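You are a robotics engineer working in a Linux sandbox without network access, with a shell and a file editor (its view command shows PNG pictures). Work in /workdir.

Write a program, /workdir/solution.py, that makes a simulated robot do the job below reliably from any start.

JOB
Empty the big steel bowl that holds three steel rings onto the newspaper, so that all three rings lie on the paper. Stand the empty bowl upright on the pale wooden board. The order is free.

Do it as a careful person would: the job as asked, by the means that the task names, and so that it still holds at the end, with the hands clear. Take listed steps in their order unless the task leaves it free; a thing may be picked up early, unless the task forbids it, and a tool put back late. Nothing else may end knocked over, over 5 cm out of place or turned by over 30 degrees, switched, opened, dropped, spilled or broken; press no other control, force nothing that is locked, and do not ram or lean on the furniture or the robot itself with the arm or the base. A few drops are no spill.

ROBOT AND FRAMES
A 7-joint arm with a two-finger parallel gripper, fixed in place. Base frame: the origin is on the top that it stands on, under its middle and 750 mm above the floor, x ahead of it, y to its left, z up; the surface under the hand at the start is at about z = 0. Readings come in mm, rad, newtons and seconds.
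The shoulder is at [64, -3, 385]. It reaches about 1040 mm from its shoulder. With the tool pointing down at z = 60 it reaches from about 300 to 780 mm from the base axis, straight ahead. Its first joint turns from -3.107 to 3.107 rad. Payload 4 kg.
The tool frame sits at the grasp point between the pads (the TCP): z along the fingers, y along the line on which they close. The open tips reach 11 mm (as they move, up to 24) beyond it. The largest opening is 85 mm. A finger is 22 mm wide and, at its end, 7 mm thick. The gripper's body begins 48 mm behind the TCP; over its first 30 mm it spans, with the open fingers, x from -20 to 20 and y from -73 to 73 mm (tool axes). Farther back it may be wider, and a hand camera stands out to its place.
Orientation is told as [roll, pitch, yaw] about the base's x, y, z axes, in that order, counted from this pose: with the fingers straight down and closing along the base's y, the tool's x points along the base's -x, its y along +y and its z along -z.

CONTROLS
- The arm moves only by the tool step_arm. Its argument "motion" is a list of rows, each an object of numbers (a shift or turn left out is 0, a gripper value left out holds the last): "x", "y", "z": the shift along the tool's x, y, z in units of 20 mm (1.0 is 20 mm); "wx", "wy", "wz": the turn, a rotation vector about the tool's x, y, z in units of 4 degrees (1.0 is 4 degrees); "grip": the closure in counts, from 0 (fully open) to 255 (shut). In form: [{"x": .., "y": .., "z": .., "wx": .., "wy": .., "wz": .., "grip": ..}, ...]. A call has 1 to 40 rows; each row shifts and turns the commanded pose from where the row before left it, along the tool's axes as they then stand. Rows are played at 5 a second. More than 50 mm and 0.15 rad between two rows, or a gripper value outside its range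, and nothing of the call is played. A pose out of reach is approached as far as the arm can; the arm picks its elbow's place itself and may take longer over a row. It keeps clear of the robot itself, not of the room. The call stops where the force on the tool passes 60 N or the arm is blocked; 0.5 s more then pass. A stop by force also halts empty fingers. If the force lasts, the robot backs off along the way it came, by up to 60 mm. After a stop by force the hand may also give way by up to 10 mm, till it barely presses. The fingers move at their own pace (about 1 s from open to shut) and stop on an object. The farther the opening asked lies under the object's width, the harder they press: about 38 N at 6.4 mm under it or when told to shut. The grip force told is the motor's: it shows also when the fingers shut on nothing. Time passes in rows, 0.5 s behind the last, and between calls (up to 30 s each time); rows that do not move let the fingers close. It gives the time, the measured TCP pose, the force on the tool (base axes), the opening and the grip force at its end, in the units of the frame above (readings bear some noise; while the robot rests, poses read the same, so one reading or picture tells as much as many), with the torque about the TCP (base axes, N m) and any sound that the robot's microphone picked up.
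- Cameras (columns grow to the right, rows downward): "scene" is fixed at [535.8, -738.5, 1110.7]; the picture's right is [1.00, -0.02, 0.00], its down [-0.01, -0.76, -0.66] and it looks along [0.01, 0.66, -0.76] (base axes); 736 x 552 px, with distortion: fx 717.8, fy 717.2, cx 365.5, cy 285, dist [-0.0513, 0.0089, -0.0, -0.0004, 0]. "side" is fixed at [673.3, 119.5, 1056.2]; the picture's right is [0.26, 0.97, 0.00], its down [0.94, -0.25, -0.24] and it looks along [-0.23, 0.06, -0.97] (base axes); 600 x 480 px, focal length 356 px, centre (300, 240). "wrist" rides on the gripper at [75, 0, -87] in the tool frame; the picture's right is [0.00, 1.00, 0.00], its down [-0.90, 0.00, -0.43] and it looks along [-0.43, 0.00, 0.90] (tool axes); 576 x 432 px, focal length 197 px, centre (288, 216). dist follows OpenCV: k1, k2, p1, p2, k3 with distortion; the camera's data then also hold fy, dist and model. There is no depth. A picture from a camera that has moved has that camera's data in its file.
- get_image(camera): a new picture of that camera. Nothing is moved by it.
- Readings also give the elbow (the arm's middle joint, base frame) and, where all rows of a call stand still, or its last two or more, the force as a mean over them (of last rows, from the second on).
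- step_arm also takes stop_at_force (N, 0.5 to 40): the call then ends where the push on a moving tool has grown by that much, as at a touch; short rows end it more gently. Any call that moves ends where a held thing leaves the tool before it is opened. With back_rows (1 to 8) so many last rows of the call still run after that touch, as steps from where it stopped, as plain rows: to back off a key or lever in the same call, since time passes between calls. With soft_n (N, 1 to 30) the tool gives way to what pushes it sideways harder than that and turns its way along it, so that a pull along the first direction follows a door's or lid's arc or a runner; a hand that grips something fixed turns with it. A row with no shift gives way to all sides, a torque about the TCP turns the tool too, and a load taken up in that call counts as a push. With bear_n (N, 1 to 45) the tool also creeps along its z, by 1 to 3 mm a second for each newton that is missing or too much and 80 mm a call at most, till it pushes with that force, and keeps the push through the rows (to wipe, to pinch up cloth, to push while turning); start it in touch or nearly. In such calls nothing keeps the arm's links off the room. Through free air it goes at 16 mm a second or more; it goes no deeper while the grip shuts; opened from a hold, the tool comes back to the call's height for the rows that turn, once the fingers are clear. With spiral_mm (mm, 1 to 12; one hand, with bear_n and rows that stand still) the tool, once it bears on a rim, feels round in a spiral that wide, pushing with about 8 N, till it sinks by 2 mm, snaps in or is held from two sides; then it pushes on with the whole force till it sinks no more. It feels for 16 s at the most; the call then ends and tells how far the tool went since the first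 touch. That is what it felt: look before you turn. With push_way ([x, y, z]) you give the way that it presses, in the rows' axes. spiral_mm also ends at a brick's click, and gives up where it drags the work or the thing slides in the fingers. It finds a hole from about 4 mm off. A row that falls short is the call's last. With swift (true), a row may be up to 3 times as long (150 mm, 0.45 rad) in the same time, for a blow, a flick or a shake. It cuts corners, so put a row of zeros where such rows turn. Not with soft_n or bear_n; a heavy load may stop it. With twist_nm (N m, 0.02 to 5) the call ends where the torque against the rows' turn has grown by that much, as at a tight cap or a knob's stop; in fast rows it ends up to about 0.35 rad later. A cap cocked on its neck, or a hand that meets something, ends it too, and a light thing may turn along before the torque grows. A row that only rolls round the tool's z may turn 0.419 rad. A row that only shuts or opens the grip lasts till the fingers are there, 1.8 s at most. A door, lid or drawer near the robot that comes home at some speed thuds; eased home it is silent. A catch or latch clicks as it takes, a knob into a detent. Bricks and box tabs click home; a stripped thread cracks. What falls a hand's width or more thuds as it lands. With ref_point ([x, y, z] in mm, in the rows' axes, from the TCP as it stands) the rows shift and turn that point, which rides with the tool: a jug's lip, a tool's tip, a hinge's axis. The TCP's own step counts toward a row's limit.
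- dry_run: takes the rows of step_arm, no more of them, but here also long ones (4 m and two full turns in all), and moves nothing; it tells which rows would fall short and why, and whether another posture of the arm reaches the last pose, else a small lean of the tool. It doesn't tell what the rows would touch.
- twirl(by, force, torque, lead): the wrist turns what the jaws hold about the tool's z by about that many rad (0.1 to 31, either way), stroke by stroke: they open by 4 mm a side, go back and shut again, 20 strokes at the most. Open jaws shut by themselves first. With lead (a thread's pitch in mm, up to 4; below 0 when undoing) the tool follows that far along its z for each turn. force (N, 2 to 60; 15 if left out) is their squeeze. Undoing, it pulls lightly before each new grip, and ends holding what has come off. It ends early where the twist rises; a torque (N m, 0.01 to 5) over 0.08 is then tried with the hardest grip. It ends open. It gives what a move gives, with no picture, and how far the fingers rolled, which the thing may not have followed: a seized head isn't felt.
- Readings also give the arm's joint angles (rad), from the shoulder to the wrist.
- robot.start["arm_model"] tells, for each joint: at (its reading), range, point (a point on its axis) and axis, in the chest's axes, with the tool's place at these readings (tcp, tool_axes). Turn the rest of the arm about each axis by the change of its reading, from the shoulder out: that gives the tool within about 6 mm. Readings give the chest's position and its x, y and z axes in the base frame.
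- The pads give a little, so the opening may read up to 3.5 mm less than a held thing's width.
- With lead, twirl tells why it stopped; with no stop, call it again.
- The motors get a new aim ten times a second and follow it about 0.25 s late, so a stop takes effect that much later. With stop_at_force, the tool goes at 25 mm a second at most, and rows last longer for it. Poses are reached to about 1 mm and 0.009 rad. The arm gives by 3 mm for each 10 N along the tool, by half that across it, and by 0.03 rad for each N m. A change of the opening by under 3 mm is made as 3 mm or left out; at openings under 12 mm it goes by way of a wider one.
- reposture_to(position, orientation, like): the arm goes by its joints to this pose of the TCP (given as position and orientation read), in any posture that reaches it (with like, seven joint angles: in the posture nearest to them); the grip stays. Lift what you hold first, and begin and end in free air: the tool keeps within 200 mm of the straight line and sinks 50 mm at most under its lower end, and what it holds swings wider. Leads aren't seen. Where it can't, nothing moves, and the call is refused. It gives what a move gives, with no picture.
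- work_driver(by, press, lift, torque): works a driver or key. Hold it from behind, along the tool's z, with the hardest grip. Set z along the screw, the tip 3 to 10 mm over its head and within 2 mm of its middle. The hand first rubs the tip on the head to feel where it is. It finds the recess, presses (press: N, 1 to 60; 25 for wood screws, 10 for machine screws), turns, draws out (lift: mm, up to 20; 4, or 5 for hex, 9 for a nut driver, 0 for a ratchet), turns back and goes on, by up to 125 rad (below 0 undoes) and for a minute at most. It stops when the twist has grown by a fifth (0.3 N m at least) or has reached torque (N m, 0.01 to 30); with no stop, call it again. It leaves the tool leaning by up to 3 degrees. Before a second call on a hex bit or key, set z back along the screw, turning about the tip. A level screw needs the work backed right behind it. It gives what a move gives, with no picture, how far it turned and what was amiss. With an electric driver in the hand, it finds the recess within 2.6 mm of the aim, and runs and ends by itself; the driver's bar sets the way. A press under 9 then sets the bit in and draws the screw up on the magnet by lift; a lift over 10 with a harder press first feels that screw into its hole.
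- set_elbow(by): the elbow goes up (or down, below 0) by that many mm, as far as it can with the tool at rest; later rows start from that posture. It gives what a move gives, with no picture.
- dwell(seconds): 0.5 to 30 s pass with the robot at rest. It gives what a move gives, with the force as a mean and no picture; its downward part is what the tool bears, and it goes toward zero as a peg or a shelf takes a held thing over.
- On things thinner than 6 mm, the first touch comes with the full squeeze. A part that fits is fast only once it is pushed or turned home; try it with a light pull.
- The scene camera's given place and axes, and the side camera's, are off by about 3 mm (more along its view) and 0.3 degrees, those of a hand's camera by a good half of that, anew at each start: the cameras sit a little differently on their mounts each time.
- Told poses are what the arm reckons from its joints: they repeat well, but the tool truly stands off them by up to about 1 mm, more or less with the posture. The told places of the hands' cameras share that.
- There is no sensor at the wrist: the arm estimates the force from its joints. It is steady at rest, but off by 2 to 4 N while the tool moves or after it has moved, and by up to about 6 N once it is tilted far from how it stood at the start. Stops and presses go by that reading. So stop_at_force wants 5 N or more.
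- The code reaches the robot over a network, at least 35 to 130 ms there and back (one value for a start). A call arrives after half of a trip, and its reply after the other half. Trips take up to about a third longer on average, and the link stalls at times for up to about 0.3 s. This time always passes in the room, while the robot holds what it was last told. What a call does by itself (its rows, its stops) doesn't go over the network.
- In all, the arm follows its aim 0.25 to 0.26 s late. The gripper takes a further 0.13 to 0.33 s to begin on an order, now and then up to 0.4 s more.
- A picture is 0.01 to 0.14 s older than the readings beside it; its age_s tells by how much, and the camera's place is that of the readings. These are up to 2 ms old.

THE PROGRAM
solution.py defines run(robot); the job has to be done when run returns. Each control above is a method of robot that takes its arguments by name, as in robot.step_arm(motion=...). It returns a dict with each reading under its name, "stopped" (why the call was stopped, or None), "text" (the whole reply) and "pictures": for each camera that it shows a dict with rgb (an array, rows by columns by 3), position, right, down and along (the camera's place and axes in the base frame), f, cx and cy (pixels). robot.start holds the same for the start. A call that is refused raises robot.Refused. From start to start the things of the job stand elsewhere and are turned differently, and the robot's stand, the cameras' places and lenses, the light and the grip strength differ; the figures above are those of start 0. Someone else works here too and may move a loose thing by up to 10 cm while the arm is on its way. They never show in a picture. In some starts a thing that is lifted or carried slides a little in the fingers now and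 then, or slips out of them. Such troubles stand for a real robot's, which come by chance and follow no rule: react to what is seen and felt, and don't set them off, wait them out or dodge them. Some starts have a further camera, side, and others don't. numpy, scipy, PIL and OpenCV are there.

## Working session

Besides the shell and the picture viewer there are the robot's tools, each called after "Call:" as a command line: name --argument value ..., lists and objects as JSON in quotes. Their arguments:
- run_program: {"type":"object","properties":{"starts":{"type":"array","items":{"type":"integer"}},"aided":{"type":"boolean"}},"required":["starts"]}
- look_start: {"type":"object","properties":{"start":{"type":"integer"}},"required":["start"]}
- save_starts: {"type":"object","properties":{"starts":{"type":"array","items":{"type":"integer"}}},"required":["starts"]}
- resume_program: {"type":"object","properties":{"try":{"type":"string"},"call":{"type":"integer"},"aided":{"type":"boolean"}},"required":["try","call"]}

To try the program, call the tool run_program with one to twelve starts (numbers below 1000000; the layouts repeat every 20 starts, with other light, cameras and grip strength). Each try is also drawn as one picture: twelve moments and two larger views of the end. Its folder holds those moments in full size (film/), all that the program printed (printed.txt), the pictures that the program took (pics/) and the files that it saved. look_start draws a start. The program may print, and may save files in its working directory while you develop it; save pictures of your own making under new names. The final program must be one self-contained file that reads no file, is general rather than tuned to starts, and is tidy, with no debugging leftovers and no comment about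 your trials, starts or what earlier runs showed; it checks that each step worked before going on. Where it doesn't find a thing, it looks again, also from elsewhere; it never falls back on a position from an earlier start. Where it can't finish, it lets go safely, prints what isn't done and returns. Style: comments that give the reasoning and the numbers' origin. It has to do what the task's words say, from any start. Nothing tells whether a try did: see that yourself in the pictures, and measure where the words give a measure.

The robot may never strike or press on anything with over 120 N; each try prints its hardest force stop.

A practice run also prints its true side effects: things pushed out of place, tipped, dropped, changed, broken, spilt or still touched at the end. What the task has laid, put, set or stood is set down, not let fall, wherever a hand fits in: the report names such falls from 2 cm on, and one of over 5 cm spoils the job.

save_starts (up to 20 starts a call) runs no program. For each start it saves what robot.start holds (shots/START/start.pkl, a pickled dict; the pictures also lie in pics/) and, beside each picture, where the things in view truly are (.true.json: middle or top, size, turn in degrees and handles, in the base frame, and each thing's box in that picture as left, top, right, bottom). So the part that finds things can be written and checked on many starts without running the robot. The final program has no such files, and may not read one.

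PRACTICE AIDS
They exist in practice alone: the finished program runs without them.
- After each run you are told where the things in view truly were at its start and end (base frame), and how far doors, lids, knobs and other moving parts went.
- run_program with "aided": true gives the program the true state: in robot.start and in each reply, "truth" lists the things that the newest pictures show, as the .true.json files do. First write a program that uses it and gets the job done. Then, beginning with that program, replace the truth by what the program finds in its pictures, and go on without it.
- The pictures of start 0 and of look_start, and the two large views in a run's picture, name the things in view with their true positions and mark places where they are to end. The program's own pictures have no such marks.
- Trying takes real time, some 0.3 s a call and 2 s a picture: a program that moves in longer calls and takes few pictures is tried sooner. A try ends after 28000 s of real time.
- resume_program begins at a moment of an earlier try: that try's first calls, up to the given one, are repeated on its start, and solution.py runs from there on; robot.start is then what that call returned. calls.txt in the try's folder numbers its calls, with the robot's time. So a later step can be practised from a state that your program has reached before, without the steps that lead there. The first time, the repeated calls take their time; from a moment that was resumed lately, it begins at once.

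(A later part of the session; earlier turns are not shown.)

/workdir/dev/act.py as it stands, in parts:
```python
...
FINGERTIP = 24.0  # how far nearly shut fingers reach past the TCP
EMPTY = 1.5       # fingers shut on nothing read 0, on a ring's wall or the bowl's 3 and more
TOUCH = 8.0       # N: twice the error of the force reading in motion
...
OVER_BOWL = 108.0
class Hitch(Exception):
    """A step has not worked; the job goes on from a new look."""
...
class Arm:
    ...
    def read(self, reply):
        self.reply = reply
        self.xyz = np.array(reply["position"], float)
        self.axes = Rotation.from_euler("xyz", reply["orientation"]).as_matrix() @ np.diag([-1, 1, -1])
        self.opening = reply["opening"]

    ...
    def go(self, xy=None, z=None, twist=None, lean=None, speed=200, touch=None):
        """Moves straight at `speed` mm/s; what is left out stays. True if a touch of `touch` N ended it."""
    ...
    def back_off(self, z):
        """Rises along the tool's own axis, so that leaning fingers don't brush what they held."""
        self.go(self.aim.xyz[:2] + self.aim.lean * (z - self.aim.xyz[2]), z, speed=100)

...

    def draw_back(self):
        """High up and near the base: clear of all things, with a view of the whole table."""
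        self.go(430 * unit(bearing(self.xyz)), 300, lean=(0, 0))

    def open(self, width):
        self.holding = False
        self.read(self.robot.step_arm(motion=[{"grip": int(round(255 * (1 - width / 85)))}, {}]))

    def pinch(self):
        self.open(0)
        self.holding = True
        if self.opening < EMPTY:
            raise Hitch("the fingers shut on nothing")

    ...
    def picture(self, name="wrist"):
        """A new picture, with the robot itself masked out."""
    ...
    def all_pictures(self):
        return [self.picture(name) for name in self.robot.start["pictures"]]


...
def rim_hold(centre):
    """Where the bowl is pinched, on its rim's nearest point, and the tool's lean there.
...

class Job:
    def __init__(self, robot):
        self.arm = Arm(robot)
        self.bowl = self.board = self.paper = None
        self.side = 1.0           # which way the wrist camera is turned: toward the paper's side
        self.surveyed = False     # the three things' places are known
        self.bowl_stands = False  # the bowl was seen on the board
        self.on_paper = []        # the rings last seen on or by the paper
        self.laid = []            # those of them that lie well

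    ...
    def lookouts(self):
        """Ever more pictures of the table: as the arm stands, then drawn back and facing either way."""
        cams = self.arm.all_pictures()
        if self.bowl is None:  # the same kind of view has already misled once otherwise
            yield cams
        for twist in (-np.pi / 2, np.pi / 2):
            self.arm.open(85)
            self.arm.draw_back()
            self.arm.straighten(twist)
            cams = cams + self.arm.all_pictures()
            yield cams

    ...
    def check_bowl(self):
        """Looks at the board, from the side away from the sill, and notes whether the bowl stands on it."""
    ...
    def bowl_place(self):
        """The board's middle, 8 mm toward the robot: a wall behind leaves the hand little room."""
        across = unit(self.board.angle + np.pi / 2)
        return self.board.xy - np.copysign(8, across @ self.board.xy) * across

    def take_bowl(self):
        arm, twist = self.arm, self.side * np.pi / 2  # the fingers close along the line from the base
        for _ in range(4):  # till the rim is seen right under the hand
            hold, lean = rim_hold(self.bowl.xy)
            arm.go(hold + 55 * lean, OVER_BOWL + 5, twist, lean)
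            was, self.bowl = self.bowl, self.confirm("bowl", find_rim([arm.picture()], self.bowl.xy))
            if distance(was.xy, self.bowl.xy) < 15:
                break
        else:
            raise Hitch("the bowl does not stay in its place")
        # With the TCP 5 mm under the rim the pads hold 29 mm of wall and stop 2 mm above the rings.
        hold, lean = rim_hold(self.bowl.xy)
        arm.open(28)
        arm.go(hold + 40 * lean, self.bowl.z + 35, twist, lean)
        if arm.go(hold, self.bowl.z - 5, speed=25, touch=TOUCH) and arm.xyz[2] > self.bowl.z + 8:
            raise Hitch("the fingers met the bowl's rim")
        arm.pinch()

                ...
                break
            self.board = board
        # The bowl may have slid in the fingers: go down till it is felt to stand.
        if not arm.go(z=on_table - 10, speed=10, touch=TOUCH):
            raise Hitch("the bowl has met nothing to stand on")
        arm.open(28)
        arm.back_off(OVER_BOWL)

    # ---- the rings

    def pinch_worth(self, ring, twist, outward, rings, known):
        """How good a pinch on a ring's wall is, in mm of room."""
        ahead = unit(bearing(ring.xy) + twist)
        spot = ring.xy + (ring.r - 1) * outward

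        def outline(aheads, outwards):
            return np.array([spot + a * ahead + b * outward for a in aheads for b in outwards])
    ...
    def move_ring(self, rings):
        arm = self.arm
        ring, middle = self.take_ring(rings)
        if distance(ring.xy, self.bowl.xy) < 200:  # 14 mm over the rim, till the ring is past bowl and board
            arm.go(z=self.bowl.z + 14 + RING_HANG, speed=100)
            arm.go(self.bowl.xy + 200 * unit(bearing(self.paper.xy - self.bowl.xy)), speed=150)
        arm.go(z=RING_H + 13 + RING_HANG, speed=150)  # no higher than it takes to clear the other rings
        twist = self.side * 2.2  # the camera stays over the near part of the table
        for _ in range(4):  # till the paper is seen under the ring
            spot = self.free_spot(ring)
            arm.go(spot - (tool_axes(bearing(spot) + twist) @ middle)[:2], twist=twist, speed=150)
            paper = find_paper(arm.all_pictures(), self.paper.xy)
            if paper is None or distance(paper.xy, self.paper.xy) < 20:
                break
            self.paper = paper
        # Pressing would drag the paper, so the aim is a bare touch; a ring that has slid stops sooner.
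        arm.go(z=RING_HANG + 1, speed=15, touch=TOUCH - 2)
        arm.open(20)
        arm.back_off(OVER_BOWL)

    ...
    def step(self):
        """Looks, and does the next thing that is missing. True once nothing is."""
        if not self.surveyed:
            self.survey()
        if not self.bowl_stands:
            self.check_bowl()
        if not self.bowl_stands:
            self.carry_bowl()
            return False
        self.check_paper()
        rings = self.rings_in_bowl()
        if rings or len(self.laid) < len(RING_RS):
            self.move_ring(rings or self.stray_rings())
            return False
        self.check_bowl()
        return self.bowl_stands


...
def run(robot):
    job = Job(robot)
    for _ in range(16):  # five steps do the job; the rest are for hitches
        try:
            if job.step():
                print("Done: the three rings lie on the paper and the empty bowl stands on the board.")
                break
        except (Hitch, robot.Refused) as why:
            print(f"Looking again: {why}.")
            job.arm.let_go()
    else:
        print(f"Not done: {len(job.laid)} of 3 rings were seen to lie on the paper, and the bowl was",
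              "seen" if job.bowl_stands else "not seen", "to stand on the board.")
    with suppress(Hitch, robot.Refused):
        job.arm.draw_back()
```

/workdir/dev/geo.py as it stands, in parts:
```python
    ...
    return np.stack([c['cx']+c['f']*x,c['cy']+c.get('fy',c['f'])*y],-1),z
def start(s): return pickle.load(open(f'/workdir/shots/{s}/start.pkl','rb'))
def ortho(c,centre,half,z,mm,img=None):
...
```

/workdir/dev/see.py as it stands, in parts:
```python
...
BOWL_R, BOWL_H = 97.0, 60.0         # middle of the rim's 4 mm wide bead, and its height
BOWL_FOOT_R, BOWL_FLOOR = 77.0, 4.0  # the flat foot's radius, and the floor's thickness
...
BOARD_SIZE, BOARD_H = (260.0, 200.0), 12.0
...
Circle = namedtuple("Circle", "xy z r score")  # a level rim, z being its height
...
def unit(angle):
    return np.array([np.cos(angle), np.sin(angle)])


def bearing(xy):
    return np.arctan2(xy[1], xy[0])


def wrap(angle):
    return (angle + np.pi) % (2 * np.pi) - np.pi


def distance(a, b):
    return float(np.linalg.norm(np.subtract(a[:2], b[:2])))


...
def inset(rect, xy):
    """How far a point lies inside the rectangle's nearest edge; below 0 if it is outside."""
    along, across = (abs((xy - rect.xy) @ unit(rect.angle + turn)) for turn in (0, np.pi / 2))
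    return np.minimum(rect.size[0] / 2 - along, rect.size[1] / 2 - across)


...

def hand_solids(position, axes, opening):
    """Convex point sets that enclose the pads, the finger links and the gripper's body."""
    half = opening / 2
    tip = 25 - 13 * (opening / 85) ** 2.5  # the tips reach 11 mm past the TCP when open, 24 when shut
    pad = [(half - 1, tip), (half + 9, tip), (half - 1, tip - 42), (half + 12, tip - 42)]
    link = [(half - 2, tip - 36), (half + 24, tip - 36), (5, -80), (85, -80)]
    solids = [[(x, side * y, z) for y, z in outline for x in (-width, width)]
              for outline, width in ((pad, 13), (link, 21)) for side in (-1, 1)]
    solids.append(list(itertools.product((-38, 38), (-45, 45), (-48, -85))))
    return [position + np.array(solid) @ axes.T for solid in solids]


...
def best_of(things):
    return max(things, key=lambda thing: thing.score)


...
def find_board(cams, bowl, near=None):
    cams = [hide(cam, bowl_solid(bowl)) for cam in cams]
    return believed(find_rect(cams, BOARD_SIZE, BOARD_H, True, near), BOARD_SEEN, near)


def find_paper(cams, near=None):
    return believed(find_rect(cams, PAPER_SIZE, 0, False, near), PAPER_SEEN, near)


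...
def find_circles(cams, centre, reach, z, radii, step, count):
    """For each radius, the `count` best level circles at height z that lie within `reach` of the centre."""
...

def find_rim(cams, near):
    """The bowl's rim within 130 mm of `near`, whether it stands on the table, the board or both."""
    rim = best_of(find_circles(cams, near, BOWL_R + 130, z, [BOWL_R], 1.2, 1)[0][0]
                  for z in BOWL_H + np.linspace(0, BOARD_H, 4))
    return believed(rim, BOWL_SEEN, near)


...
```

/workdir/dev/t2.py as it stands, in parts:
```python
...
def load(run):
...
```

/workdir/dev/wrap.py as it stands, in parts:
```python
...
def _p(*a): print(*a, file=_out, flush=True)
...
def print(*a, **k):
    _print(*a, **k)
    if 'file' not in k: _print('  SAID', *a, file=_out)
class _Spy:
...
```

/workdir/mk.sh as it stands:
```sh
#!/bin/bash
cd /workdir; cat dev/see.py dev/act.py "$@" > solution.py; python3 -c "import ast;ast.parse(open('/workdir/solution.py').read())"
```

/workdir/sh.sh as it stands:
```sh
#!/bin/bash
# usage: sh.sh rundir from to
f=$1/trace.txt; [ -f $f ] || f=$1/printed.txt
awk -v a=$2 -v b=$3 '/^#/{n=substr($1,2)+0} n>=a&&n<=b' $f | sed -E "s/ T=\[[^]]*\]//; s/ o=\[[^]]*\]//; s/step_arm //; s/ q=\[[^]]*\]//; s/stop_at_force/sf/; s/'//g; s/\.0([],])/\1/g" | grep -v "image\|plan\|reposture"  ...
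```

Call:
run_program --starts '[16,100,102,103,104,105,106,107]' --aided true

```text
start 16: the program ran to its end; ended at 171 s after 111 calls; force stops 0; side effects: none; picture: runs/014_start16/film.png
truly, at the start (base frame, mm): small ring form middle [498.0, 588.0, 17.0], turned -3.0 degrees; newspaper sheet middle [445.0, 275.0, 0.0], its own corners [[292.0, 132.0, 0.0], [612.0, 149.0, 1.0], [598.0, 418.0, 0.0], [278.0, 401.0, 1.0]], 100% lying open; middle ring form middle [420.0, 597.0, 17.0], turned -3.0 degrees; big ring form middle [461.0, 658.0, 17.0], turned -3.0 degrees; big steel bowl middle [464.0, 618.0, 30.0], turned -3.0 degrees; drying board top [210.0, 605.0, 12.0], turned 0.0 degrees; wheel head middle [725.0, 280.0, 65.0], turned to 0.0 degrees (shut 0.0, open 360.0); banding wheel middle [725.0, 280.0, 23.0], turned 0.0 degrees; small clay slab middle [94.0, 330.0, 24.0]
truly, at the end (base frame, mm): small ring form middle [484.0, 234.0, 13.0], turned -91.0 degrees; newspaper sheet middle [445.0, 275.0, 0.0], its own corners [[292.0, 132.0, 0.0], [612.0, 149.0, 1.0], [598.0, 418.0, 0.0], [278.0, 402.0, 1.0]], 100% lying open; middle ring form middle [357.0, 339.0, 13.0], turned -54.0 degrees; big ring form middle [396.0, 250.0, 13.0], turned -70.0 degrees; big steel bowl middle [218.0, 589.0, 42.0], turned 7.0 degrees; drying board top [210.0, 605.0, 12.0], turned 0.0 degrees; small clay slab middle [94.0, 330.0, 24.0]; large clay slab middle [76.0, 332.0, 11.0]; wide steel plate middle [74.0, 321.0, 10.0], turned 0.0 degrees; drying board middle [210.0, 605.0, 6.0], turned 0.0 degrees; clay scrap middle [-159.0, 468.0, 7.0]; clay spatula middle [-187.0, 448.0, 24.0], turned 91.0 degrees
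truly, parts that move: wheel head turns from 0 (shut) to 360 (open) degrees: 0 at the start, 0 to 0 on the way, 0 at the end
Looking again: the load slipped out of the fingers.
Done: the three rings lie on the paper and the empty bowl stands on the board.

start 100: the program ran to its end; ended at 187 s after 115 calls; force stops 0; side effects: none; picture: runs/014_start100/film.png
truly, at the start (base frame, mm): small ring form middle [746.0, 91.0, 17.0], turned 109.0 degrees; newspaper sheet middle [509.0, -120.0, 0.0], its own corners [[300.0, -113.0, 0.0], [538.0, -327.0, 1.0], [718.0, -127.0, 0.0], [481.0, 87.0, 1.0]], 100% lying open; middle ring form middle [766.0, 16.0, 17.0], turned 109.0 degrees; big ring form middle [694.0, 32.0, 17.0], turned 109.0 degrees; big steel bowl middle [730.0, 49.0, 30.0], turned 109.0 degrees; drying board top [548.0, 332.0, 12.0], turned 121.0 degrees; small clay slab middle [299.0, 167.0, 24.0]; large clay slab middle [288.0, 181.0, 11.0]; drying board middle [548.0, 332.0, 6.0], turned 121.0 degrees; wide steel plate middle [280.0, 175.0, 10.0], turned -45.0 degrees
truly, at the end (base frame, mm): newspaper sheet middle [509.0, -120.0, 0.0], its own corners [[300.0, -113.0, 0.0], [538.0, -327.0, 1.0], [718.0, -127.0, 0.0], [481.0, 87.0, 1.0]], 100% lying open; middle ring form middle [562.0, -117.0, 13.0], turned 58.0 degrees; big ring form middle [456.0, -111.0, 13.0], turned 21.0 degrees; big steel bowl middle [543.0, 327.0, 42.0], turned 134.0 degrees; drying board top [548.0, 332.0, 12.0], turned 121.0 degrees; small clay slab middle [299.0, 167.0, 24.0]; large clay slab middle [288.0, 181.0, 11.0]; wide steel plate middle [280.0, 175.0, 10.0], turned -45.0 degrees; drying board middle [548.0, 332.0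, 6.0], turned 121.0 degrees; clay scrap middle [218.0, 444.0, 7.0]; clay spatula middle [185.0, 449.0, 24.0], turned 47.0 degrees; small steel bowl middle [49.0, 330.0, 18.0], turned -45.0 degrees; deep steel plate middle [259.0, 537.0, 12.0], turned -45.0 degrees; clay ball middle [181.0, 521.0, 21.0]
truly, parts that move: wheel head turns from 0 (shut) to 360 (open) degrees: 0 at the start, 0 to 0 on the way, 0 at the end
Done: the three rings lie on the paper and the empty bowl stands on the board.

start 102: the program ran to its end; ended at 159 s after 111 calls; force stops 0; side effects: none; picture: runs/014_start102/film.png
truly, at the start (base frame, mm): small ring form middle [716.0, 105.0, 17.0], turned -127.0 degrees; newspaper sheet middle [474.0, -85.0, 0.0], its own corners [[265.0, -78.0, 0.0], [502.0, -292.0, 1.0], [683.0, -91.0, 0.0], [445.0, 123.0, 1.0]], 100% lying open; middle ring form middle [767.0, 165.0, 17.0], turned -127.0 degrees; big ring form middle [794.0, 96.0, 17.0], turned -127.0 degrees; big steel bowl middle [759.0, 116.0, 30.0], turned -127.0 degrees; drying board top [541.0, 315.0, 12.0], turned -45.0 degrees; wheel head middle [675.0, -279.0, 65.0], turned to 0.0 degrees (shut 0.0, open 360.0)
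truly, at the end (base frame, mm): small ring form middle [525.0, -33.0, 13.0], turned -169.0 degrees; newspaper sheet middle [475.0, -86.0, 0.0], its own corners [[266.0, -79.0, 0.0], [503.0, -293.0, 1.0], [684.0, -93.0, 0.0], [447.0, 122.0, 1.0]], 100% lying open; middle ring form middle [433.0, -47.0, 13.0], turned 169.0 degrees; big ring form middle [465.0, -134.0, 13.0], turned 159.0 degrees; big steel bowl middle [542.0, 305.0, 42.0], turned -111.0 degrees; drying board top [541.0, 315.0, 12.0], turned -45.0 degrees; small clay slab middle [264.0, 202.0, 24.0]; large clay slab middle [253.0, 216.0, 11.0]; wide steel plate middle [244.0, 210.0, 10.0], turned -45.0 degrees; drying board middle [541.0, 315.0, 6.0], turned -45.0 degrees; clay scrap middle [183.0, 479.0, 7.0]; clay spatula middle [149.0, 485.0, 24.0], turned 47.0 degrees
truly, parts that move: wheel head turns from 0 (shut) to 360 (open) degrees: 0 at the start, 0 to 0 on the way, 0 at the end
Looking again: the load slipped out of the fingers.
Done: the three rings lie on the paper and the empty bowl stands on the board.

start 103: the program ran to its end; ended at 177 s after 115 calls; force stops 0; side effects: none; picture: runs/014_start103/film.png
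truly, at the start (base frame, mm): small ring form middle [733.0, 41.0, 17.0], turned -45.0 degrees; newspaper sheet middle [474.0, -85.0, 0.0], its own corners [[265.0, -78.0, 0.0], [502.0, -292.0, 1.0], [683.0, -91.0, 0.0], [445.0, 123.0, 1.0]], 100% lying open; middle ring form middle [682.0, 99.0, 17.0], turned -45.0 degrees; big ring form middle [753.0, 117.0, 17.0], turned -45.0 degrees; big steel bowl middle [728.0, 85.0, 30.0], turned -45.0 degrees; drying board top [576.0, 332.0, 12.0], turned -44.0 degrees; wheel head middle [675.0, -279.0, 65.0], turned to 0.0 degrees (shut 0.0, open 360.0); banding wheel middle [675.0, -279.0, 23.0], turned -45.0 degrees; chalk powder bowl middle [817.0, -88.0, 18.0], turned -45.0 degrees; ball stylus middle [903.0, 33.0, 79.0], turned -45.0 degrees; flat modelling stick middle [921.0, 70.0, 83.0], turned -45.0 degrees
truly, at the end (base frame, mm): small ring form middle [461.0, -137.0, 13.0], turned -92.0 degrees; newspaper sheet middle [474.0, -85.0, 0.0], its own corners [[265.0, -78.0, 0.0], [502.0, -292.0, 1.0], [683.0, -91.0, 0.0], [445.0, 123.0, 1.0]], 100% lying open; middle ring form middle [419.0, -76.0, 13.0], turned -50.0 degrees; big ring form middle [526.0, -83.0, 13.0], turned -99.0 degrees; big steel bowl middle [573.0, 322.0, 42.0], turned -25.0 degrees; drying board top [576.0, 332.0, 12.0], turned -44.0 degrees; small clay slab middle [264.0, 202.0, 24.0]; large clay slab middle [253.0, 216.0, 11.0]; wide steel plate middle [244.0, 210.0, 10.0], turned -45.0 degrees; drying board middle [576.0, 332.0, 6.0], turned -44.0 degrees; clay scrap middle [183.0, 479.0, 7.0]
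truly, parts that move: wheel head turns from 0 (shut) to 360 (open) degrees: 0 at the start, 0 to 0 on the way, 0 at the end
Done: the three rings lie on the paper and the empty bowl stands on the board.

start 104: the program ran to its end; ended at 166 s after 111 calls; force stops 0; side effects: none; picture: runs/014_start104/film.png
truly, at the start (base frame, mm): small ring form middle [792.0, 85.0, 17.0], turned 139.0 degrees; newspaper sheet middle [545.0, -155.0, 0.0], its own corners [[335.0, -149.0, 0.0], [573.0, -363.0, 1.0], [754.0, -162.0, 0.0], [516.0, 52.0, 1.0]], 100% lying open; middle ring form middle [848.0, 31.0, 17.0], turned 139.0 degrees; big ring form middle [778.0, 8.0, 17.0], turned 139.0 degrees; big steel bowl middle [800.0, 41.0, 30.0], turned 139.0 degrees; drying board top [615.0, 260.0, 12.0], turned -54.0 degrees; wheel head middle [746.0, -350.0, 65.0], turned to 0.0 degrees (shut 0.0, open 360.0); banding wheel middle [746.0, -350.0, 23.0], turned -45.0 degrees; chalk powder bowl middle [887.0, -159.0, 18.0], turned -45.0 degrees; small clay slab middle [335.0, 132.0, 24.0]; large clay slab middle [324.0, 146.0, 11.0]
truly, at the end (base frame, mm): small ring form middle [501.0, -130.0, 13.0], turned 92.0 degrees; newspaper sheet middle [545.0, -155.0, 0.0], its own corners [[335.0, -149.0, 0.0], [573.0, -363.0, 1.0], [754.0, -162.0, 0.0], [516.0, 52.0, 1.0]], 100% lying open; middle ring form middle [599.0, -108.0, 13.0], turned 107.0 degrees; big ring form middle [535.0, -207.0, 13.0], turned 141.0 degrees; big steel bowl middle [604.0, 264.0, 42.0], turned 164.0 degrees; drying board top [615.0, 260.0, 12.0], turned -54.0 degrees; small clay slab middle [335.0, 132.0, 24.0]; large clay slab middle [324.0, 146.0, 11.0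]; wide steel plate middle [315.0, 139.0, 10.0], turned -45.0 degrees; drying board middle [615.0, 260.0, 6.0], turned -54.0 degrees; clay scrap middle [254.0, 408.0, 7.0]; clay spatula middle [220.0, 414.0, 24.0], turned 47.0 degrees; small steel bowl middle [85.0, 294.0, 18.0], turned -45.0 degrees
truly, parts that move: wheel head turns from 0 (shut) to 360 (open) degrees: 0 at the start, 0 to 0 on the way, 0 at the end
Looking again: the load slipped out of the fingers.
Done: the three rings lie on the paper and the empty bowl stands on the board.

start 105: the program ran to its end; ended at 167 s after 115 calls; force stops 0; side effects: none; picture: runs/014_start105/film.png
truly, at the start (base frame, mm): small ring form middle [776.0, 60.0, 17.0], turned -67.0 degrees; newspaper sheet middle [509.0, -120.0, 0.0], its own corners [[300.0, -113.0, 0.0], [538.0, -327.0, 1.0], [718.0, -127.0, 0.0], [481.0, 87.0, 1.0]], 100% lying open; middle ring form middle [751.0, 134.0, 17.0], turned -67.0 degrees; big ring form middle [823.0, 123.0, 17.0], turned -67.0 degrees; big steel bowl middle [788.0, 103.0, 30.0], turned -67.0 degrees; drying board top [576.0, 280.0, 12.0], turned -45.0 degrees; wheel head middle [711.0, -314.0, 65.0], turned to 0.0 degrees (shut 0.0, open 360.0); banding wheel middle [711.0, -314.0, 23.0], turned -45.0 degrees
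truly, at the end (base frame, mm): small ring form middle [502.0, -177.0, 13.0], turned -124.0 degrees; newspaper sheet middle [510.0, -120.0, 0.0], its own corners [[300.0, -113.0, 0.0], [537.0, -328.0, 1.0], [719.0, -128.0, 0.0], [482.0, 87.0, 1.0]], 100% lying open; middle ring form middle [460.0, -112.0, 13.0], turned -126.0 degrees; big ring form middle [565.0, -118.0, 13.0], turned -158.0 degrees; big steel bowl middle [570.0, 274.0, 42.0], turned -50.0 degrees; drying board top [576.0, 280.0, 12.0], turned -45.0 degrees; small clay slab middle [299.0, 167.0, 24.0]; large clay slab middle [288.0, 181.0, 11.0]; wide steel plate middle [280.0, 175.0, 10.0], turned -45.0 degrees; drying board middle [576.0, 280.0, 6.0], turned -45.0 degrees; clay scrap middle [218.0, 444.0, 7.0]; clay spatula middle [185.0, 449.0, 24.0], turned 47.0 degrees
truly, parts that move: wheel head turns from 0 (shut) to 360 (open) degrees: 0 at the start, 0 to 0 on the way, 0 at the end
Done: the three rings lie on the paper and the empty bowl stands on the board.

start 106: the program ran to its end; ended at 174 s after 115 calls; force stops 0; side effects: none; picture: runs/014_start106/film.png
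truly, at the start (base frame, mm): small ring form middle [845.0, 104.0, 17.0], turned 133.0 degrees; newspaper sheet middle [545.0, -155.0, 0.0], its own corners [[335.0, -149.0, 0.0], [573.0, -363.0, 1.0], [754.0, -162.0, 0.0], [516.0, 52.0, 1.0]], 100% lying open; middle ring form middle [895.0, 44.0, 17.0], turned 133.0 degrees; big ring form middle [823.0, 29.0, 17.0], turned 133.0 degrees; big steel bowl middle [849.0, 60.0, 30.0], turned 133.0 degrees; drying board top [591.0, 313.0, 12.0], turned -40.0 degrees; small clay slab middle [335.0, 132.0, 24.0]; large clay slab middle [324.0, 146.0, 11.0]; wide steel plate middle [315.0, 139.0, 10.0], turned -45.0 degrees
truly, at the end (base frame, mm): small ring form middle [534.0, -208.0, 13.0], turned 60.0 degrees; newspaper sheet middle [547.0, -157.0, 0.0], its own corners [[337.0, -146.0, 0.0], [572.0, -364.0, 1.0], [756.0, -167.0, 0.0], [522.0, 51.0, 1.0]], 100% lying open; middle ring form middle [495.0, -137.0, 13.0], turned 71.0 degrees; big ring form middle [598.0, -154.0, 13.0], turned 133.0 degrees; big steel bowl middle [591.0, 305.0, 42.0], turned 153.0 degrees; drying board top [591.0, 313.0, 12.0], turned -40.0 degrees; small clay slab middle [335.0, 132.0, 24.0]; large clay slab middle [324.0, 146.0, 11.0]; wide steel plate middle [315.0, 139.0, 10.0], turned -45.0 degrees; drying board middle [591.0, 313.0, 6.0], turned -40.0 degrees; clay scrap middle [254.0, 408.0, 7.0]; clay spatula middle [220.0, 414.0, 24.0], turned 47.0 degrees; small steel bowl middle [85.0, 294.0, 18.0], turned -45.0 degrees; deep steel plate middle [294.0, 501.0, 12.0], turned -45.0 degrees; clay ball middle [216.0, 486.0, 21.0]; tall vase middle [85.0, 493.0, 214.0], turned -45.0 degrees
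truly, parts that move: wheel head turns from 0 (shut) to 360 (open) degrees: 0 at the start, 0 to 0 on the way, 0 at the end
Done: the three rings lie on the paper and the empty bowl stands on the board.

start 107: the program ran to its end; ended at 181 s after 115 calls; force stops 0; side effects: none; picture: runs/014_start107/film.png
truly, at the start (base frame, mm): small ring form middle [809.0, 110.0, 17.0], turned 63.0 degrees; newspaper sheet middle [509.0, -120.0, 0.0], its own corners [[300.0, -113.0, 0.0], [538.0, -328.0, 1.0], [718.0, -127.0, 0.0], [481.0, 87.0, 1.0]], 100% lying open; middle ring form middle [769.0, 43.0, 17.0], turned 63.0 degrees; big ring form middle [730.0, 106.0, 17.0], turned 63.0 degrees; big steel bowl middle [768.0, 92.0, 30.0], turned 63.0 degrees; drying board top [576.0, 279.0, 12.0], turned -45.0 degrees; small clay slab middle [300.0, 167.0, 24.0]; large clay slab middle [288.0, 181.0, 11.0]; clay scrap middle [218.0, 443.0, 7.0]; clay spatula middle [185.0, 449.0, 24.0], turned 46.0 degrees; wide steel plate middle [280.0, 174.0, 10.0], turned -45.0 degrees; deep steel plate middle [259.0, 537.0, 12.0], turned -45.0 degrees; clay ball middle [181.0, 521.0, 21.0]; tall vase middle [50.0, 528.0, 214.0], turned -45.0 degrees; rough clay lump middle [332.0, 600.0, 37.0]; drying board middle [576.0, 279.0, 6.0], turned -45.0 degrees
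truly, at the end (base frame, mm): small ring form middle [566.0, -128.0, 13.0], turned 3.0 degrees; newspaper sheet middle [509.0, -120.0, 0.0], its own corners [[300.0, -113.0, 0.0], [538.0, -328.0, 1.0], [718.0, -127.0, 0.0], [481.0, 87.0, 1.0]], 100% lying open; middle ring form middle [506.0, -175.0, 13.0], turned -16.0 degrees; big ring form middle [469.0, -93.0, 13.0], turned -19.0 degrees; big steel bowl middle [574.0, 278.0, 42.0], turned 81.0 degrees; drying board top [576.0, 279.0, 12.0], turned -45.0 degrees; small clay slab middle [300.0, 167.0, 24.0]; large clay slab middle [288.0, 181.0, 11.0]; wide steel plate middle [280.0, 174.0, 10.0], turned -45.0 degrees; drying board middle [576.0, 279.0, 6.0], turned -45.0 degrees; clay scrap middle [218.0, 443.0, 7.0]; clay spatula middle [185.0, 449.0, 24.0], turned 46.0 degrees
truly, parts that move: wheel head turns from 0 (shut) to 360 (open) degrees: 0 at the start, 0 to 0 on the way, 0 at the end
Done: the three rings lie on the paper and the empty bowl stands on the board.
```

```bash
cd /workdir && cat > dev/audit.py <<'EOF'
import sys,re,glob,numpy as np
def audit(run):
    L=open(run+'/trace.txt').read().split('\n')
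    last={};ev=[];sc={};cur=None;held=False;n=0;maxF=0
    for l in L:
        m=re.match(r'#(\d+) (\w+) (\{.*?\}) t=([\d.]+) p=(\[.*?\]) o=(\[.*?\]) F=(\[.*?\]) T=.* op=([\d.]+)/(\d+)',l)
        if m:
            n=int(m[1]);cur=m;p=np.round(eval(m[5])).astype(int).tolist();prevheld=held;held=int(m[9])>10
            maxF=max(maxF,np.linalg.norm(eval(m[7])))
            if 'STOP' in l:
                why=l.split('STOP')[1]
                if 'left the tool' in why: ev.append(f'#{n} SLIP at {p}')
                elif 'as was asked' in why:
                    if not held: ev.append(f'#{n} touch(empty) {p}')
                    elif p[2]<45: ev.append(f'#{n} ringtouch z={p[2]}')
                    elif p[2]>70: ev.append(f'#{n} held touch z={p[2]}')
                else: ev.append(f'#{n} STOP {p} {why[:70]}')
            continue
        m=re.match(r'\s+TRUE (.*?) (\[.*?\]) (\S+)',l)
        if m:
            k=m[1];v=np.array(eval(m[2]))
            if k in last and not k=='drying board' or (k in last and v[2]==last[k][0][2]):
                d=np.linalg.norm(v-last[k][0])
                if (d>12 and not held and not prevheld) or (d>6 and not('ring' in k or 'big steel' in k)): ev.append(f'#{n} MOVED {k} by {d:.0f} to {v.tolist()} tcp {p}')
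            last[k]=(v,m[3]);continue
        m=re.match(r'\s+saw (bowl|board|paper) .* ([-\d.]+)\) ?(REJECTED)?',l)
        if m: sc.setdefault(m[1],[]).append(float(m[2]))
        if m and m[3]: ev.append(f'#{n} rejected {m[1]} {m[2]}')
        if 'saw find_rings' in l: sc.setdefault('ring',[]).extend(float(x) for x in re.findall(r' ([\d.]+)\)',l))
        if 'SAID' in l and 'Done' not in l: ev.append(l.strip()[5:].replace('Looking again: ','>'))
    P=last['newspaper sheet'][0];o=''
    for k in ('big','middle','small'):
        v,t=last[k+' ring form'];o+=f' {np.linalg.norm((v-P)[:2]):.0f}/z{v[2]:.0f}/t{t}'
    b,t=last['big steel bowl'];o+=f' bowl {np.linalg.norm((b-last["drying board"][0])[:2]):.0f}/z{b[2]:.0f}/t{t}'
    print(run.split('/')[-1],'DONE' if any('SAID Done' in l for l in L) else 'NOT DONE',o,'maxF %.0f'%maxF,' '.join(f'{k} {min(v):.2f}' for k,v in sc.items() if v))
    if ev: print('     ','; '.join(ev))
for pat in sys.argv[1:]:
    for r in sorted(glob.glob(f'/workdir/runs/{pat}_start*'),key=lambda r:int(r.split('start')[1])): audit(r)
EOF
python3 dev/audit.py 014
```

```text
014_start16 DONE  54/z13/t0 109/z13/t0 57/z14/t0 bowl 18/z42/t0 maxF 4 bowl 0.57 board 0.38 paper 0.92 ring 0.65
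      #70 SLIP at [388, 318, 69]; >the load slipped out of the fingers.; #96 ringtouch z=34
014_start100 DONE  54/z13/t0 54/z13/t0 54/z13/t0 bowl 8/z42/t0 maxF 6 bowl 0.57 board 0.42 paper 0.92 ring 0.72
014_start102 DONE  50/z13/t0 56/z14/t1 73/z13/t0 bowl 10/z42/t0 maxF 5 bowl 0.55 board 0.42 paper 0.85 ring 0.62
      #20 held touch z=78; #70 SLIP at [546, -85, 70]; >the load slipped out of the fingers.
014_start103 DONE  52/z13/t0 56/z13/t0 54/z14/t0 bowl 10/z42/t0 maxF 4 bowl 0.60 board 0.41 paper 0.87 ring 0.77
014_start104 DONE  53/z13/t0 72/z13/t0 51/z13/t0 bowl 13/z43/t1 maxF 4 bowl 0.59 board 0.55 paper 0.80 ring 0.69
      #20 held touch z=74; #70 SLIP at [579, -116, 68]; >the load slipped out of the fingers.
014_start105 DONE  56/z13/t0 50/z14/t0 57/z13/t0 bowl 8/z42/t0 maxF 6 bowl 0.60 board 0.53 paper 0.84 ring 0.74
014_start106 DONE  51/z13/t0 56/z13/t0 52/z13/t0 bowl 8/z42/t0 maxF 3 bowl 0.60 board 0.38 paper 0.86 ring 0.56
014_start107 DONE  48/z13/t0 55/z14/t0 58/z13/t0 bowl 2/z42/t0 maxF 2 bowl 0.60 board 0.60 paper 0.92 ring 0.67
```

View /workdir/runs/014_start100/film.png

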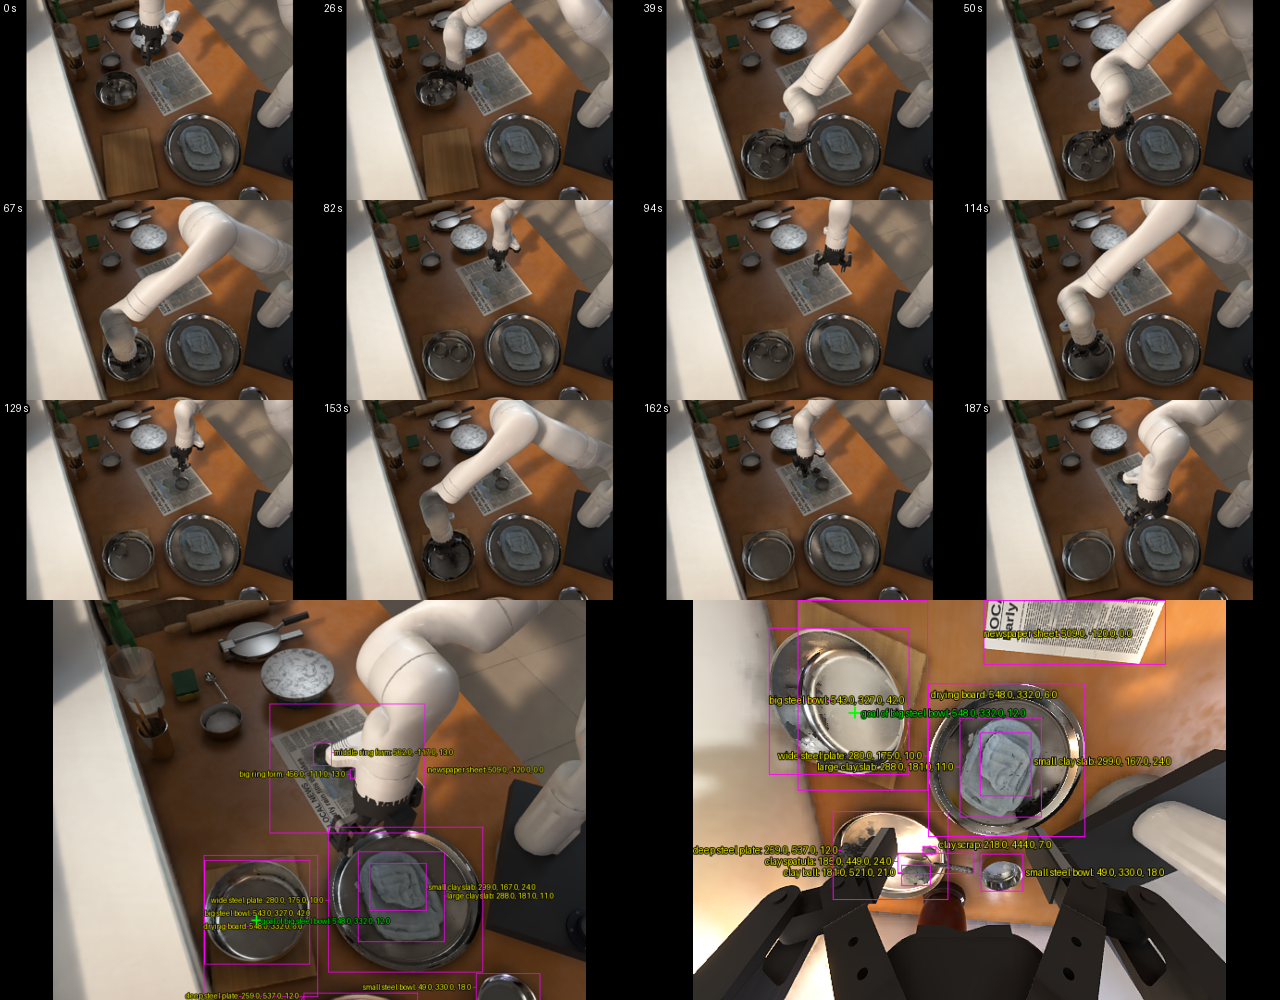

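```bash
cd /workdir && for s in 104 102 16; do echo == $s; ./sh.sh runs/014_start$s 10 25 130 | grep -v "TRUE.*ring"; done; grep "TRUE big steel" runs/014_start104/trace.txt | tail -3;  ./sh.sh runs/014_start16 66 72 130; ./sh.sh runs/014_start16 88 97 130
```

```text
== 104
  saw bowl ([799, 39] 60.0 97.0 0.88) 
#11 {rows: 2, g: 171} t=17.0 p=[697.1, 32.4, 112.5] F=[1.4, -0.7, -0.2] op=27.9/0  
#12 {rows: 2} t=18.0 p=[700.4, 35.2, 95.2] F=[1.4, -0.4, 1] op=27.9/0  
#13 {sf: 8, rows: 9} t=20.4 p=[704.3, 34.4, 54.9] F=[2.4, 0.1, 0.1] op=27.9/0  
#14 {rows: 2, g: 255} t=22.1 p=[704.2, 34.5, 55] F=[2.5, -0.1, 0.3] op=3.2/35  
      TRUE big steel bowl [798, 48, 30] 0
#15 {rows: 4} t=23.5 p=[704.6, 33.7, 87.7] F=[2.3, 1.6, -2.3] op=3.2/35  
      TRUE big steel bowl [799, 48, 61] 1
#16 {rows: 16} t=27.3 p=[518.4, 218.6, 86.9] F=[1.6, -0.1, -3.8] op=2.9/36  
      TRUE big steel bowl [603, 263, 55] 1
  saw board ([618, 258] 2.18 [260, 200] 0.57) 
#20 {sf: 8, rows: 22} t=30.5 p=[518.1, 218.4, 73.7] F=[1, -0.5, -2.1] op=2.9/35 STOP stopped in row 11: the force on the tool chan
      TRUE big steel bowl [603, 264, 43] 1
#21 {rows: 2, g: 171} t=31.9 p=[518.2, 218.5, 73.6] F=[2, 0.1, -0.8] op=27.9/0  
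#22 {rows: 3} t=33.1 p=[515.4, 217.3, 107.6] F=[2.6, 0.2, 0] op=27.9/0  
#23 {rows: 6} t=35.0 p=[510.8, 218.1, 190] F=[-0.2, 0, 0.5] op=27.9/0  
#24 {rows: 2, g: 0} t=37.0 p=[511.1, 218.1, 189.8] F=[-0.2, 0, 0.7] op=85.1/0  
  saw bowl ([601, 264] 72.0 97.0 0.93) 
  saw board ([612, 261] 2.22 [260, 200] 0.55) 
== 102
  saw bowl ([758, 114] 64.0 97.0 0.87) 
#11 {rows: 2, g: 171} t=17.4 p=[661.6, 99.6, 114] F=[-0.5, 0.6, 2.3] op=28.0/0  
#12 {rows: 2} t=18.4 p=[659.6, 98.7, 99.8] F=[-0.5, 1.1, -0.3] op=28.0/0  
#13 {sf: 8, rows: 9} t=20.7 p=[663.6, 101.1, 59.1] F=[0, 0.2, 1] op=28.0/0  
#14 {rows: 2, g: 255} t=22.5 p=[663.7, 101.1, 59.1] F=[0.7, 0, 1] op=2.8/29  
      TRUE big steel bowl [759, 106, 30] 0
#15 {rows: 4} t=23.9 p=[663.1, 100.8, 86.5] F=[0.6, 2.4, -4.7] op=2.8/29  
      TRUE big steel bowl [758, 106, 57] 0
#16 {rows: 16} t=27.6 p=[455.7, 265.2, 87] F=[1.8, -0.3, -1.9] op=2.8/29  
      TRUE big steel bowl [542, 305, 51] 2
  saw board ([540, 315] 2.36 [260, 200] 0.72) 
#20 {sf: 8, rows: 21} t=30.1 p=[455.8, 265.3, 77.7] F=[1, 1.5, -0.6] op=2.8/30 STOP stopped in row 8: the force on the tool change
      TRUE big steel bowl [543, 305, 44] 1
#21 {rows: 2, g: 171} t=31.4 p=[455.9, 265.2, 77.1] F=[0.5, 0.3, -0.6] op=28.0/0  
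      TRUE big steel bowl [542, 305, 42] 0
#22 {rows: 3} t=32.6 p=[453.8, 263.6, 108.2] F=[0.5, 1.4, -1] op=28.0/0  
#23 {rows: 6} t=34.4 p=[447.6, 262.5, 190.1] F=[0.5, 0, 0.3] op=28.0/0  
#24 {rows: 2, g: 0} t=36.3 p=[447.6, 263.2, 189.8] F=[0.2, 0.1, 1.8] op=85.2/0  
  saw bowl ([544, 308] 72.0 97.0 0.93) 
  saw board ([540, 318] 2.37 [260, 200] 0.42) 
== 16
  saw bowl ([465, 614] 60.0 97.0 0.89) 
#11 {rows: 2, g: 171} t=26.2 p=[405, 538, 113] F=[-1.1, 0, -0.9] op=27.5/0  
#12 {rows: 2} t=27.2 p=[404.9, 535.2, 94.3] F=[0.7, 2, 0.7] op=27.5/0  
#13 {sf: 8, rows: 8} t=29.5 p=[408.6, 537.7, 55.5] F=[-1.3, 2.7, -1] op=27.5/0  
#14 {rows: 2, g: 255} t=31.1 p=[408.2, 537.9, 55.6] F=[-1.6, 1.5, -0.7] op=3.2/31  
      TRUE big steel bowl [473, 607, 30] 0
#15 {rows: 4} t=32.5 p=[408.4, 537.6, 87.7] F=[1.6, 1.5, -2.7] op=3.2/32  
      TRUE big steel bowl [473, 607, 61] 1
#16 {rows: 14} t=35.9 p=[177.5, 503.4, 87.6] F=[-0.5, 1.2, -2.8] op=3.2/32  
      TRUE big steel bowl [218, 590, 61] 1
  saw board ([213, 602] 0.0 [260, 200] 0.51) 
#20 {sf: 8, rows: 21} t=39.7 p=[177.9, 503.1, 67.9] F=[-1.1, 1.6, -3.2] op=2.7/31 STOP stopped in row 13: the force on the tool ch
      TRUE big steel bowl [218, 589, 42] 0
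#21 {rows: 2, g: 171} t=41.1 p=[177.9, 503.1, 68] F=[-0.8, 1.6, -1] op=28.1/0  
#22 {rows: 4} t=42.6 p=[176.7, 500.1, 107.6] F=[-0.6, 1.8, 0] op=28.1/0  
#23 {rows: 6} t=44.4 p=[173.7, 498.3, 190.6] F=[0.3, 0.7, -0.3] op=28.1/0  
#24 {rows: 2, g: 0} t=46.2 p=[173.9, 498.6, 189.9] F=[0.2, 0.3, -1] op=84.8/0  
  saw bowl ([219, 588] 72.0 97.0 0.93) 
  saw board ([210, 602] 0.0 [260, 200] 0.38) 
      TRUE big steel bowl [799.0, 48.0, 61.0] 1
      TRUE big steel bowl [603.0, 263.0, 55.0] 1
      TRUE big steel bowl [603.0, 264.0, 43.0] 1
#66 {rows: 2, g: 255} t=105.2 p=[173.1, 587.6, 46.3] F=[-1.7, 1.3, 0.4] op=4.8/32  
#67 {rows: 6} t=107.0 p=[172.3, 587.8, 116.4] F=[0.7, 1, -0.5] op=4.8/33  
      TRUE middle ring form [179, 563, 99] 0
#68 {rows: 12} t=110.0 p=[335.7, 425.3, 116.6] F=[-1.3, 1.8, -0.2] op=4.4/32  
      TRUE middle ring form [333, 401, 94] 0
#69 {rows: 3} t=111.2 p=[334.9, 425.6, 68.4] F=[-2.5, 1.6, -0.6] op=4.4/32  
      TRUE middle ring form [332, 401, 46] 0
#70 {rows: 19} t=113.8 p=[388, 318, 69] F=[0.8, 2.7, 1.2] op=0.0/29 STOP stopped in row 11: the held thing left the tool; the comm
      TRUE middle ring form [357, 339, 13] 0
  SAID Looking again: the load slipped out of the fingers.
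#71 {rows: 2, g: 171} t=115.6 p=[387.8, 317.8, 69] F=[0.5, 3.2, 0.9] op=28.1/0  
#72 {rows: 3} t=116.9 p=[387.8, 317.8, 108.3] F=[-1.1, -0.5, -1.3] op=28.1/0  
#88 {rows: 2, g: 255} t=138.1 p=[212.2, 593, 46.3] F=[-2.2, 0.6, 0.4] op=4.1/32  
      TRUE big ring form [223, 624, 29] 0
#89 {rows: 6} t=139.9 p=[211.9, 593.5, 116] F=[-1, 2.2, -1.3] op=4.1/32  
      TRUE big ring form [223, 624, 95] 0
#90 {rows: 11} t=142.7 p=[336.2, 427, 116.3] F=[0.3, 2, -1.3] op=4.1/32  
      TRUE big ring form [357, 452, 95] 1
#91 {rows: 3} t=143.9 p=[336.6, 427.3, 67.4] F=[-1.4, 1.6, -0.8] op=4.1/32  
      TRUE big ring form [357, 452, 46] 0
#92 {rows: 11} t=146.7 p=[364.5, 250.6, 67.1] F=[-0.8, 2.2, -1.5] op=4.1/32  
      TRUE big ring form [397, 250, 46] 0
  saw paper ([448, 275] 0.05 [320, 270] 0.92) 
#96 {sf: 6, rows: 13} t=150.8 p=[364.2, 250.3, 33.8] F=[-2, 2.1, 0.8] op=4.1/32 STOP stopped in row 13: the force on the tool chan
      TRUE big ring form [397, 250, 13] 0
#97 {rows: 2, g: 195} t=152.2 p=[364.2, 250.3, 33.7] F=[-1.8, 2.1, -0.1] op=20.1/0  
```

```bash
cd /workdir && python3 - <<'EOF'
s=open('dev/see.py').read()
s=s.replace('''def find_rim(cams, near):
    """The bowl's rim within 130 mm of `near`, whether it stands on the table, the board or both."""
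    rim = best_of(find_circles(cams, near, BOWL_R + 130, z, [BOWL_R], 1.2, 1)[0][0]
                  for z in BOWL_H + np.linspace(0, BOARD_H, 4))
''','''def find_rim(cams, near, top=BOWL_H + BOARD_H):
    """The bowl's rim within 130 mm of `near`, up to a board's thickness under the height `top`."""
    rim = best_of(find_circles(cams, near, BOWL_R + 130, z, [BOWL_R], 1.2, 1)[0][0]
                  for z in top - np.linspace(0, BOARD_H, 4))
''')
open('dev/see.py','w').write(s)
s=open('dev/act.py').read()
s=s.replace("EMPTY = 1.5       # fingers shut on nothing read 0, on a ring's wall or the bowl's 3 and more","EMPTY = 1.0       # fingers shut on nothing read 0, on a ring's wall or the bowl's over 2")
a=s.index("        # With the TCP 5 mm under the rim");b=s.index("    # ---- the rings")
s=s[:a]+'''        if inset(self.board, self.bowl.xy) < -BOWL_FOOT_R:  # clear of the board, its height is certain
            self.bowl = self.bowl._replace(z=BOWL_H)
        # With the TCP 5 mm under the rim the pads hold 29 mm of wall and stop 2 mm above the rings.
        hold, lean = rim_hold(self.bowl.xy)
        arm.open(28)
        arm.go(hold + 40 * lean, self.bowl.z + 35, twist, lean)
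        if arm.go(hold, self.bowl.z - 5, speed=25, touch=TOUCH) and arm.xyz[2] > self.bowl.z + 8:
            raise Hitch("the fingers met the bowl's rim")
        arm.pinch()

    def carry_bowl(self):
        arm = self.arm
        self.take_bowl()
        on_table = arm.aim.xyz[2] - (self.bowl.z - BOWL_H)  # the TCP's height with the foot at z = 0
        lift = BOARD_H + 25  # room to slide in the fingers, yet a short fall should it slip
        arm.go(z=on_table + lift, speed=60)
        hold, lean = rim_hold(self.bowl_place())
        for _ in range(4):  # till the bowl is seen over its place: it swings aside in the pinch
            try:
                arm.go(hold, lean=lean, speed=125)
            finally:  # wherever the move has ended, the bowl is there
                self.bowl = Circle(arm.xyz[:2] + BOWL_R * unit(bearing(arm.xyz)), BOWL_H + lift, BOWL_R, 0)
            cams = arm.all_pictures()
            self.bowl = find_rim([cams["wrist"]], self.bowl.xy, self.bowl.z) or self.bowl
            self.board = if_moved(self.board, find_board(cams.values(), self.bowl, self.board.xy))
            miss = self.bowl_place() - self.bowl.xy
            hold = hold + miss
            if np.linalg.norm(miss) < 25:
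                break
        arm.go(hold, speed=60)
        # The bowl may have slid in the fingers: go down till it is felt to stand.
        if not arm.go(z=on_table - 10, speed=10, touch=TOUCH):
            raise Hitch("the bowl has met nothing to stand on")
        arm.open(28)
        arm.back_off(OVER_BOWL)

'''+s[b:]
s=s.replace('''        return [self.picture(name) for name in self.robot.start["pictures"]]''','''        return {name: self.picture(name) for name in self.robot.start["pictures"]}''')
s=s.replace("        cams = self.arm.all_pictures()\n        if self.bowl is None","        cams = [*self.arm.all_pictures().values()]\n        if self.bowl is None")
s=s.replace("cams = cams + self.arm.all_pictures()","cams = [*cams, *self.arm.all_pictures().values()]")
s=s.replace('''            paper = find_paper(arm.all_pictures(), self.paper.xy)
            if paper is None or distance(paper.xy, self.paper.xy) < 20:
                break
            self.paper = paper
''','''            was = self.paper
            self.paper = if_moved(was, find_paper(arm.all_pictures().values(), was.xy))
            if self.paper is was:
                break
''')
s=s.replace('''class Job:
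''','''def if_moved(old, new):
    """With a load in hand the view is poor, so a new place is taken only if it differs clearly."""
    return new if new and distance(old.xy, new.xy) > 20 else old


class Job:
''')
s=s.replace('''        self.check_bowl()
        return self.bowl_stands
''','''        self.check_bowl()
        return self.bowl_stands
''')
s=s.replace('''    def draw_back(self):
        """High up and near the base: clear of all things, with a view of the whole table."""
        self.go(430 * unit(bearing(self.xyz)), 300, lean=(0, 0))
''','''    def draw_back(self, facing):
        """High up and near the base: clear of all things, with a view of the whole table."""
        self.go(430 * unit(bearing(facing)), 300, lean=(0, 0))
''')
s=s.replace("self.arm.draw_back()","self.arm.draw_back(self.arm.xyz)").replace("job.arm.draw_back()","job.arm.draw_back(job.paper.xy if job.paper else job.arm.xyz)")
open('dev/act.py','w').write(s)
EOF
cat > dev/meddle.py <<'EOF'

# ---- practice-only: drop things on purpose ----
import os as _os
_PLAN = __PLAN__
_state = {'grasps': 0, 'done': False, 'plan': None}
_step = _Spy.__getattr__
def _getattr(s, name):
    call = _step(s, name)
    if name != 'step_arm': return call
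    def meddled(**kw):
        st = _state
        if st['plan'] is None:
            st['plan'] = _PLAN[min(_PLAN, key=lambda p: np.linalg.norm(np.subtract(p, s.start['position'])))]
            _p('  PLAN', st['plan'])
        rows = kw['motion']
        if rows[0].get('grip') == 255: st['grasps'] += 1; st['moves'] = 0
        elif 'grip' in rows[0]: st['moves'] = -99
        elif st['grasps']:
            st['moves'] += 1
            g, mv, frac = st['plan']
            if not st['done'] and st['grasps'] == g and st['moves'] == mv:
                st['done'] = True
                size = np.array([np.linalg.norm([r['x'], r['y'], r['z']]) for r in rows]); k = int(np.searchsorted(np.cumsum(size) / size.sum(), frac))
                part = [dict(r) for r in rows[:k + 1]]
                over = (np.cumsum(size)[k] - frac * size.sum()) / size[k]
                part[-1] = {a: v * (1 - over) for a, v in part[-1].items()}
                call(motion=part); call(motion=[{'grip': 200}, {}]); o = dict(call(motion=[{'grip': 255}, {}]))
                o['stopped'] = 'the held thing left the tool'
                _p('  SAID dropped on purpose at', o['position'])
                return o
        return call(**kw)
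    return meddled
_Spy.__getattr__ = _getattr
EOF
cat > mkm.py <<'EOF'
import sys,pickle,subprocess
plan=eval(sys.argv[1])
P={tuple(pickle.load(open(f'/workdir/shots/{s}/start.pkl','rb'))['position']):v for s,v in plan.items()}
open('/tmp/meddle.py','w').write(open('/workdir/dev/meddle.py').read().replace('__PLAN__',repr(P)))
subprocess.run(['/workdir/mk.sh','dev/wrap.py','/tmp/meddle.py'])
EOF
python3 mkm.py "{20:(1,2,0.2),21:(1,2,0.55),23:(1,2,0.75),25:(2,2,0.0),26:(2,2,0.3),27:(3,2,0.5),28:(2,2,0.95),29:(3,4,0.2)}"
```

```text
(no output)
```

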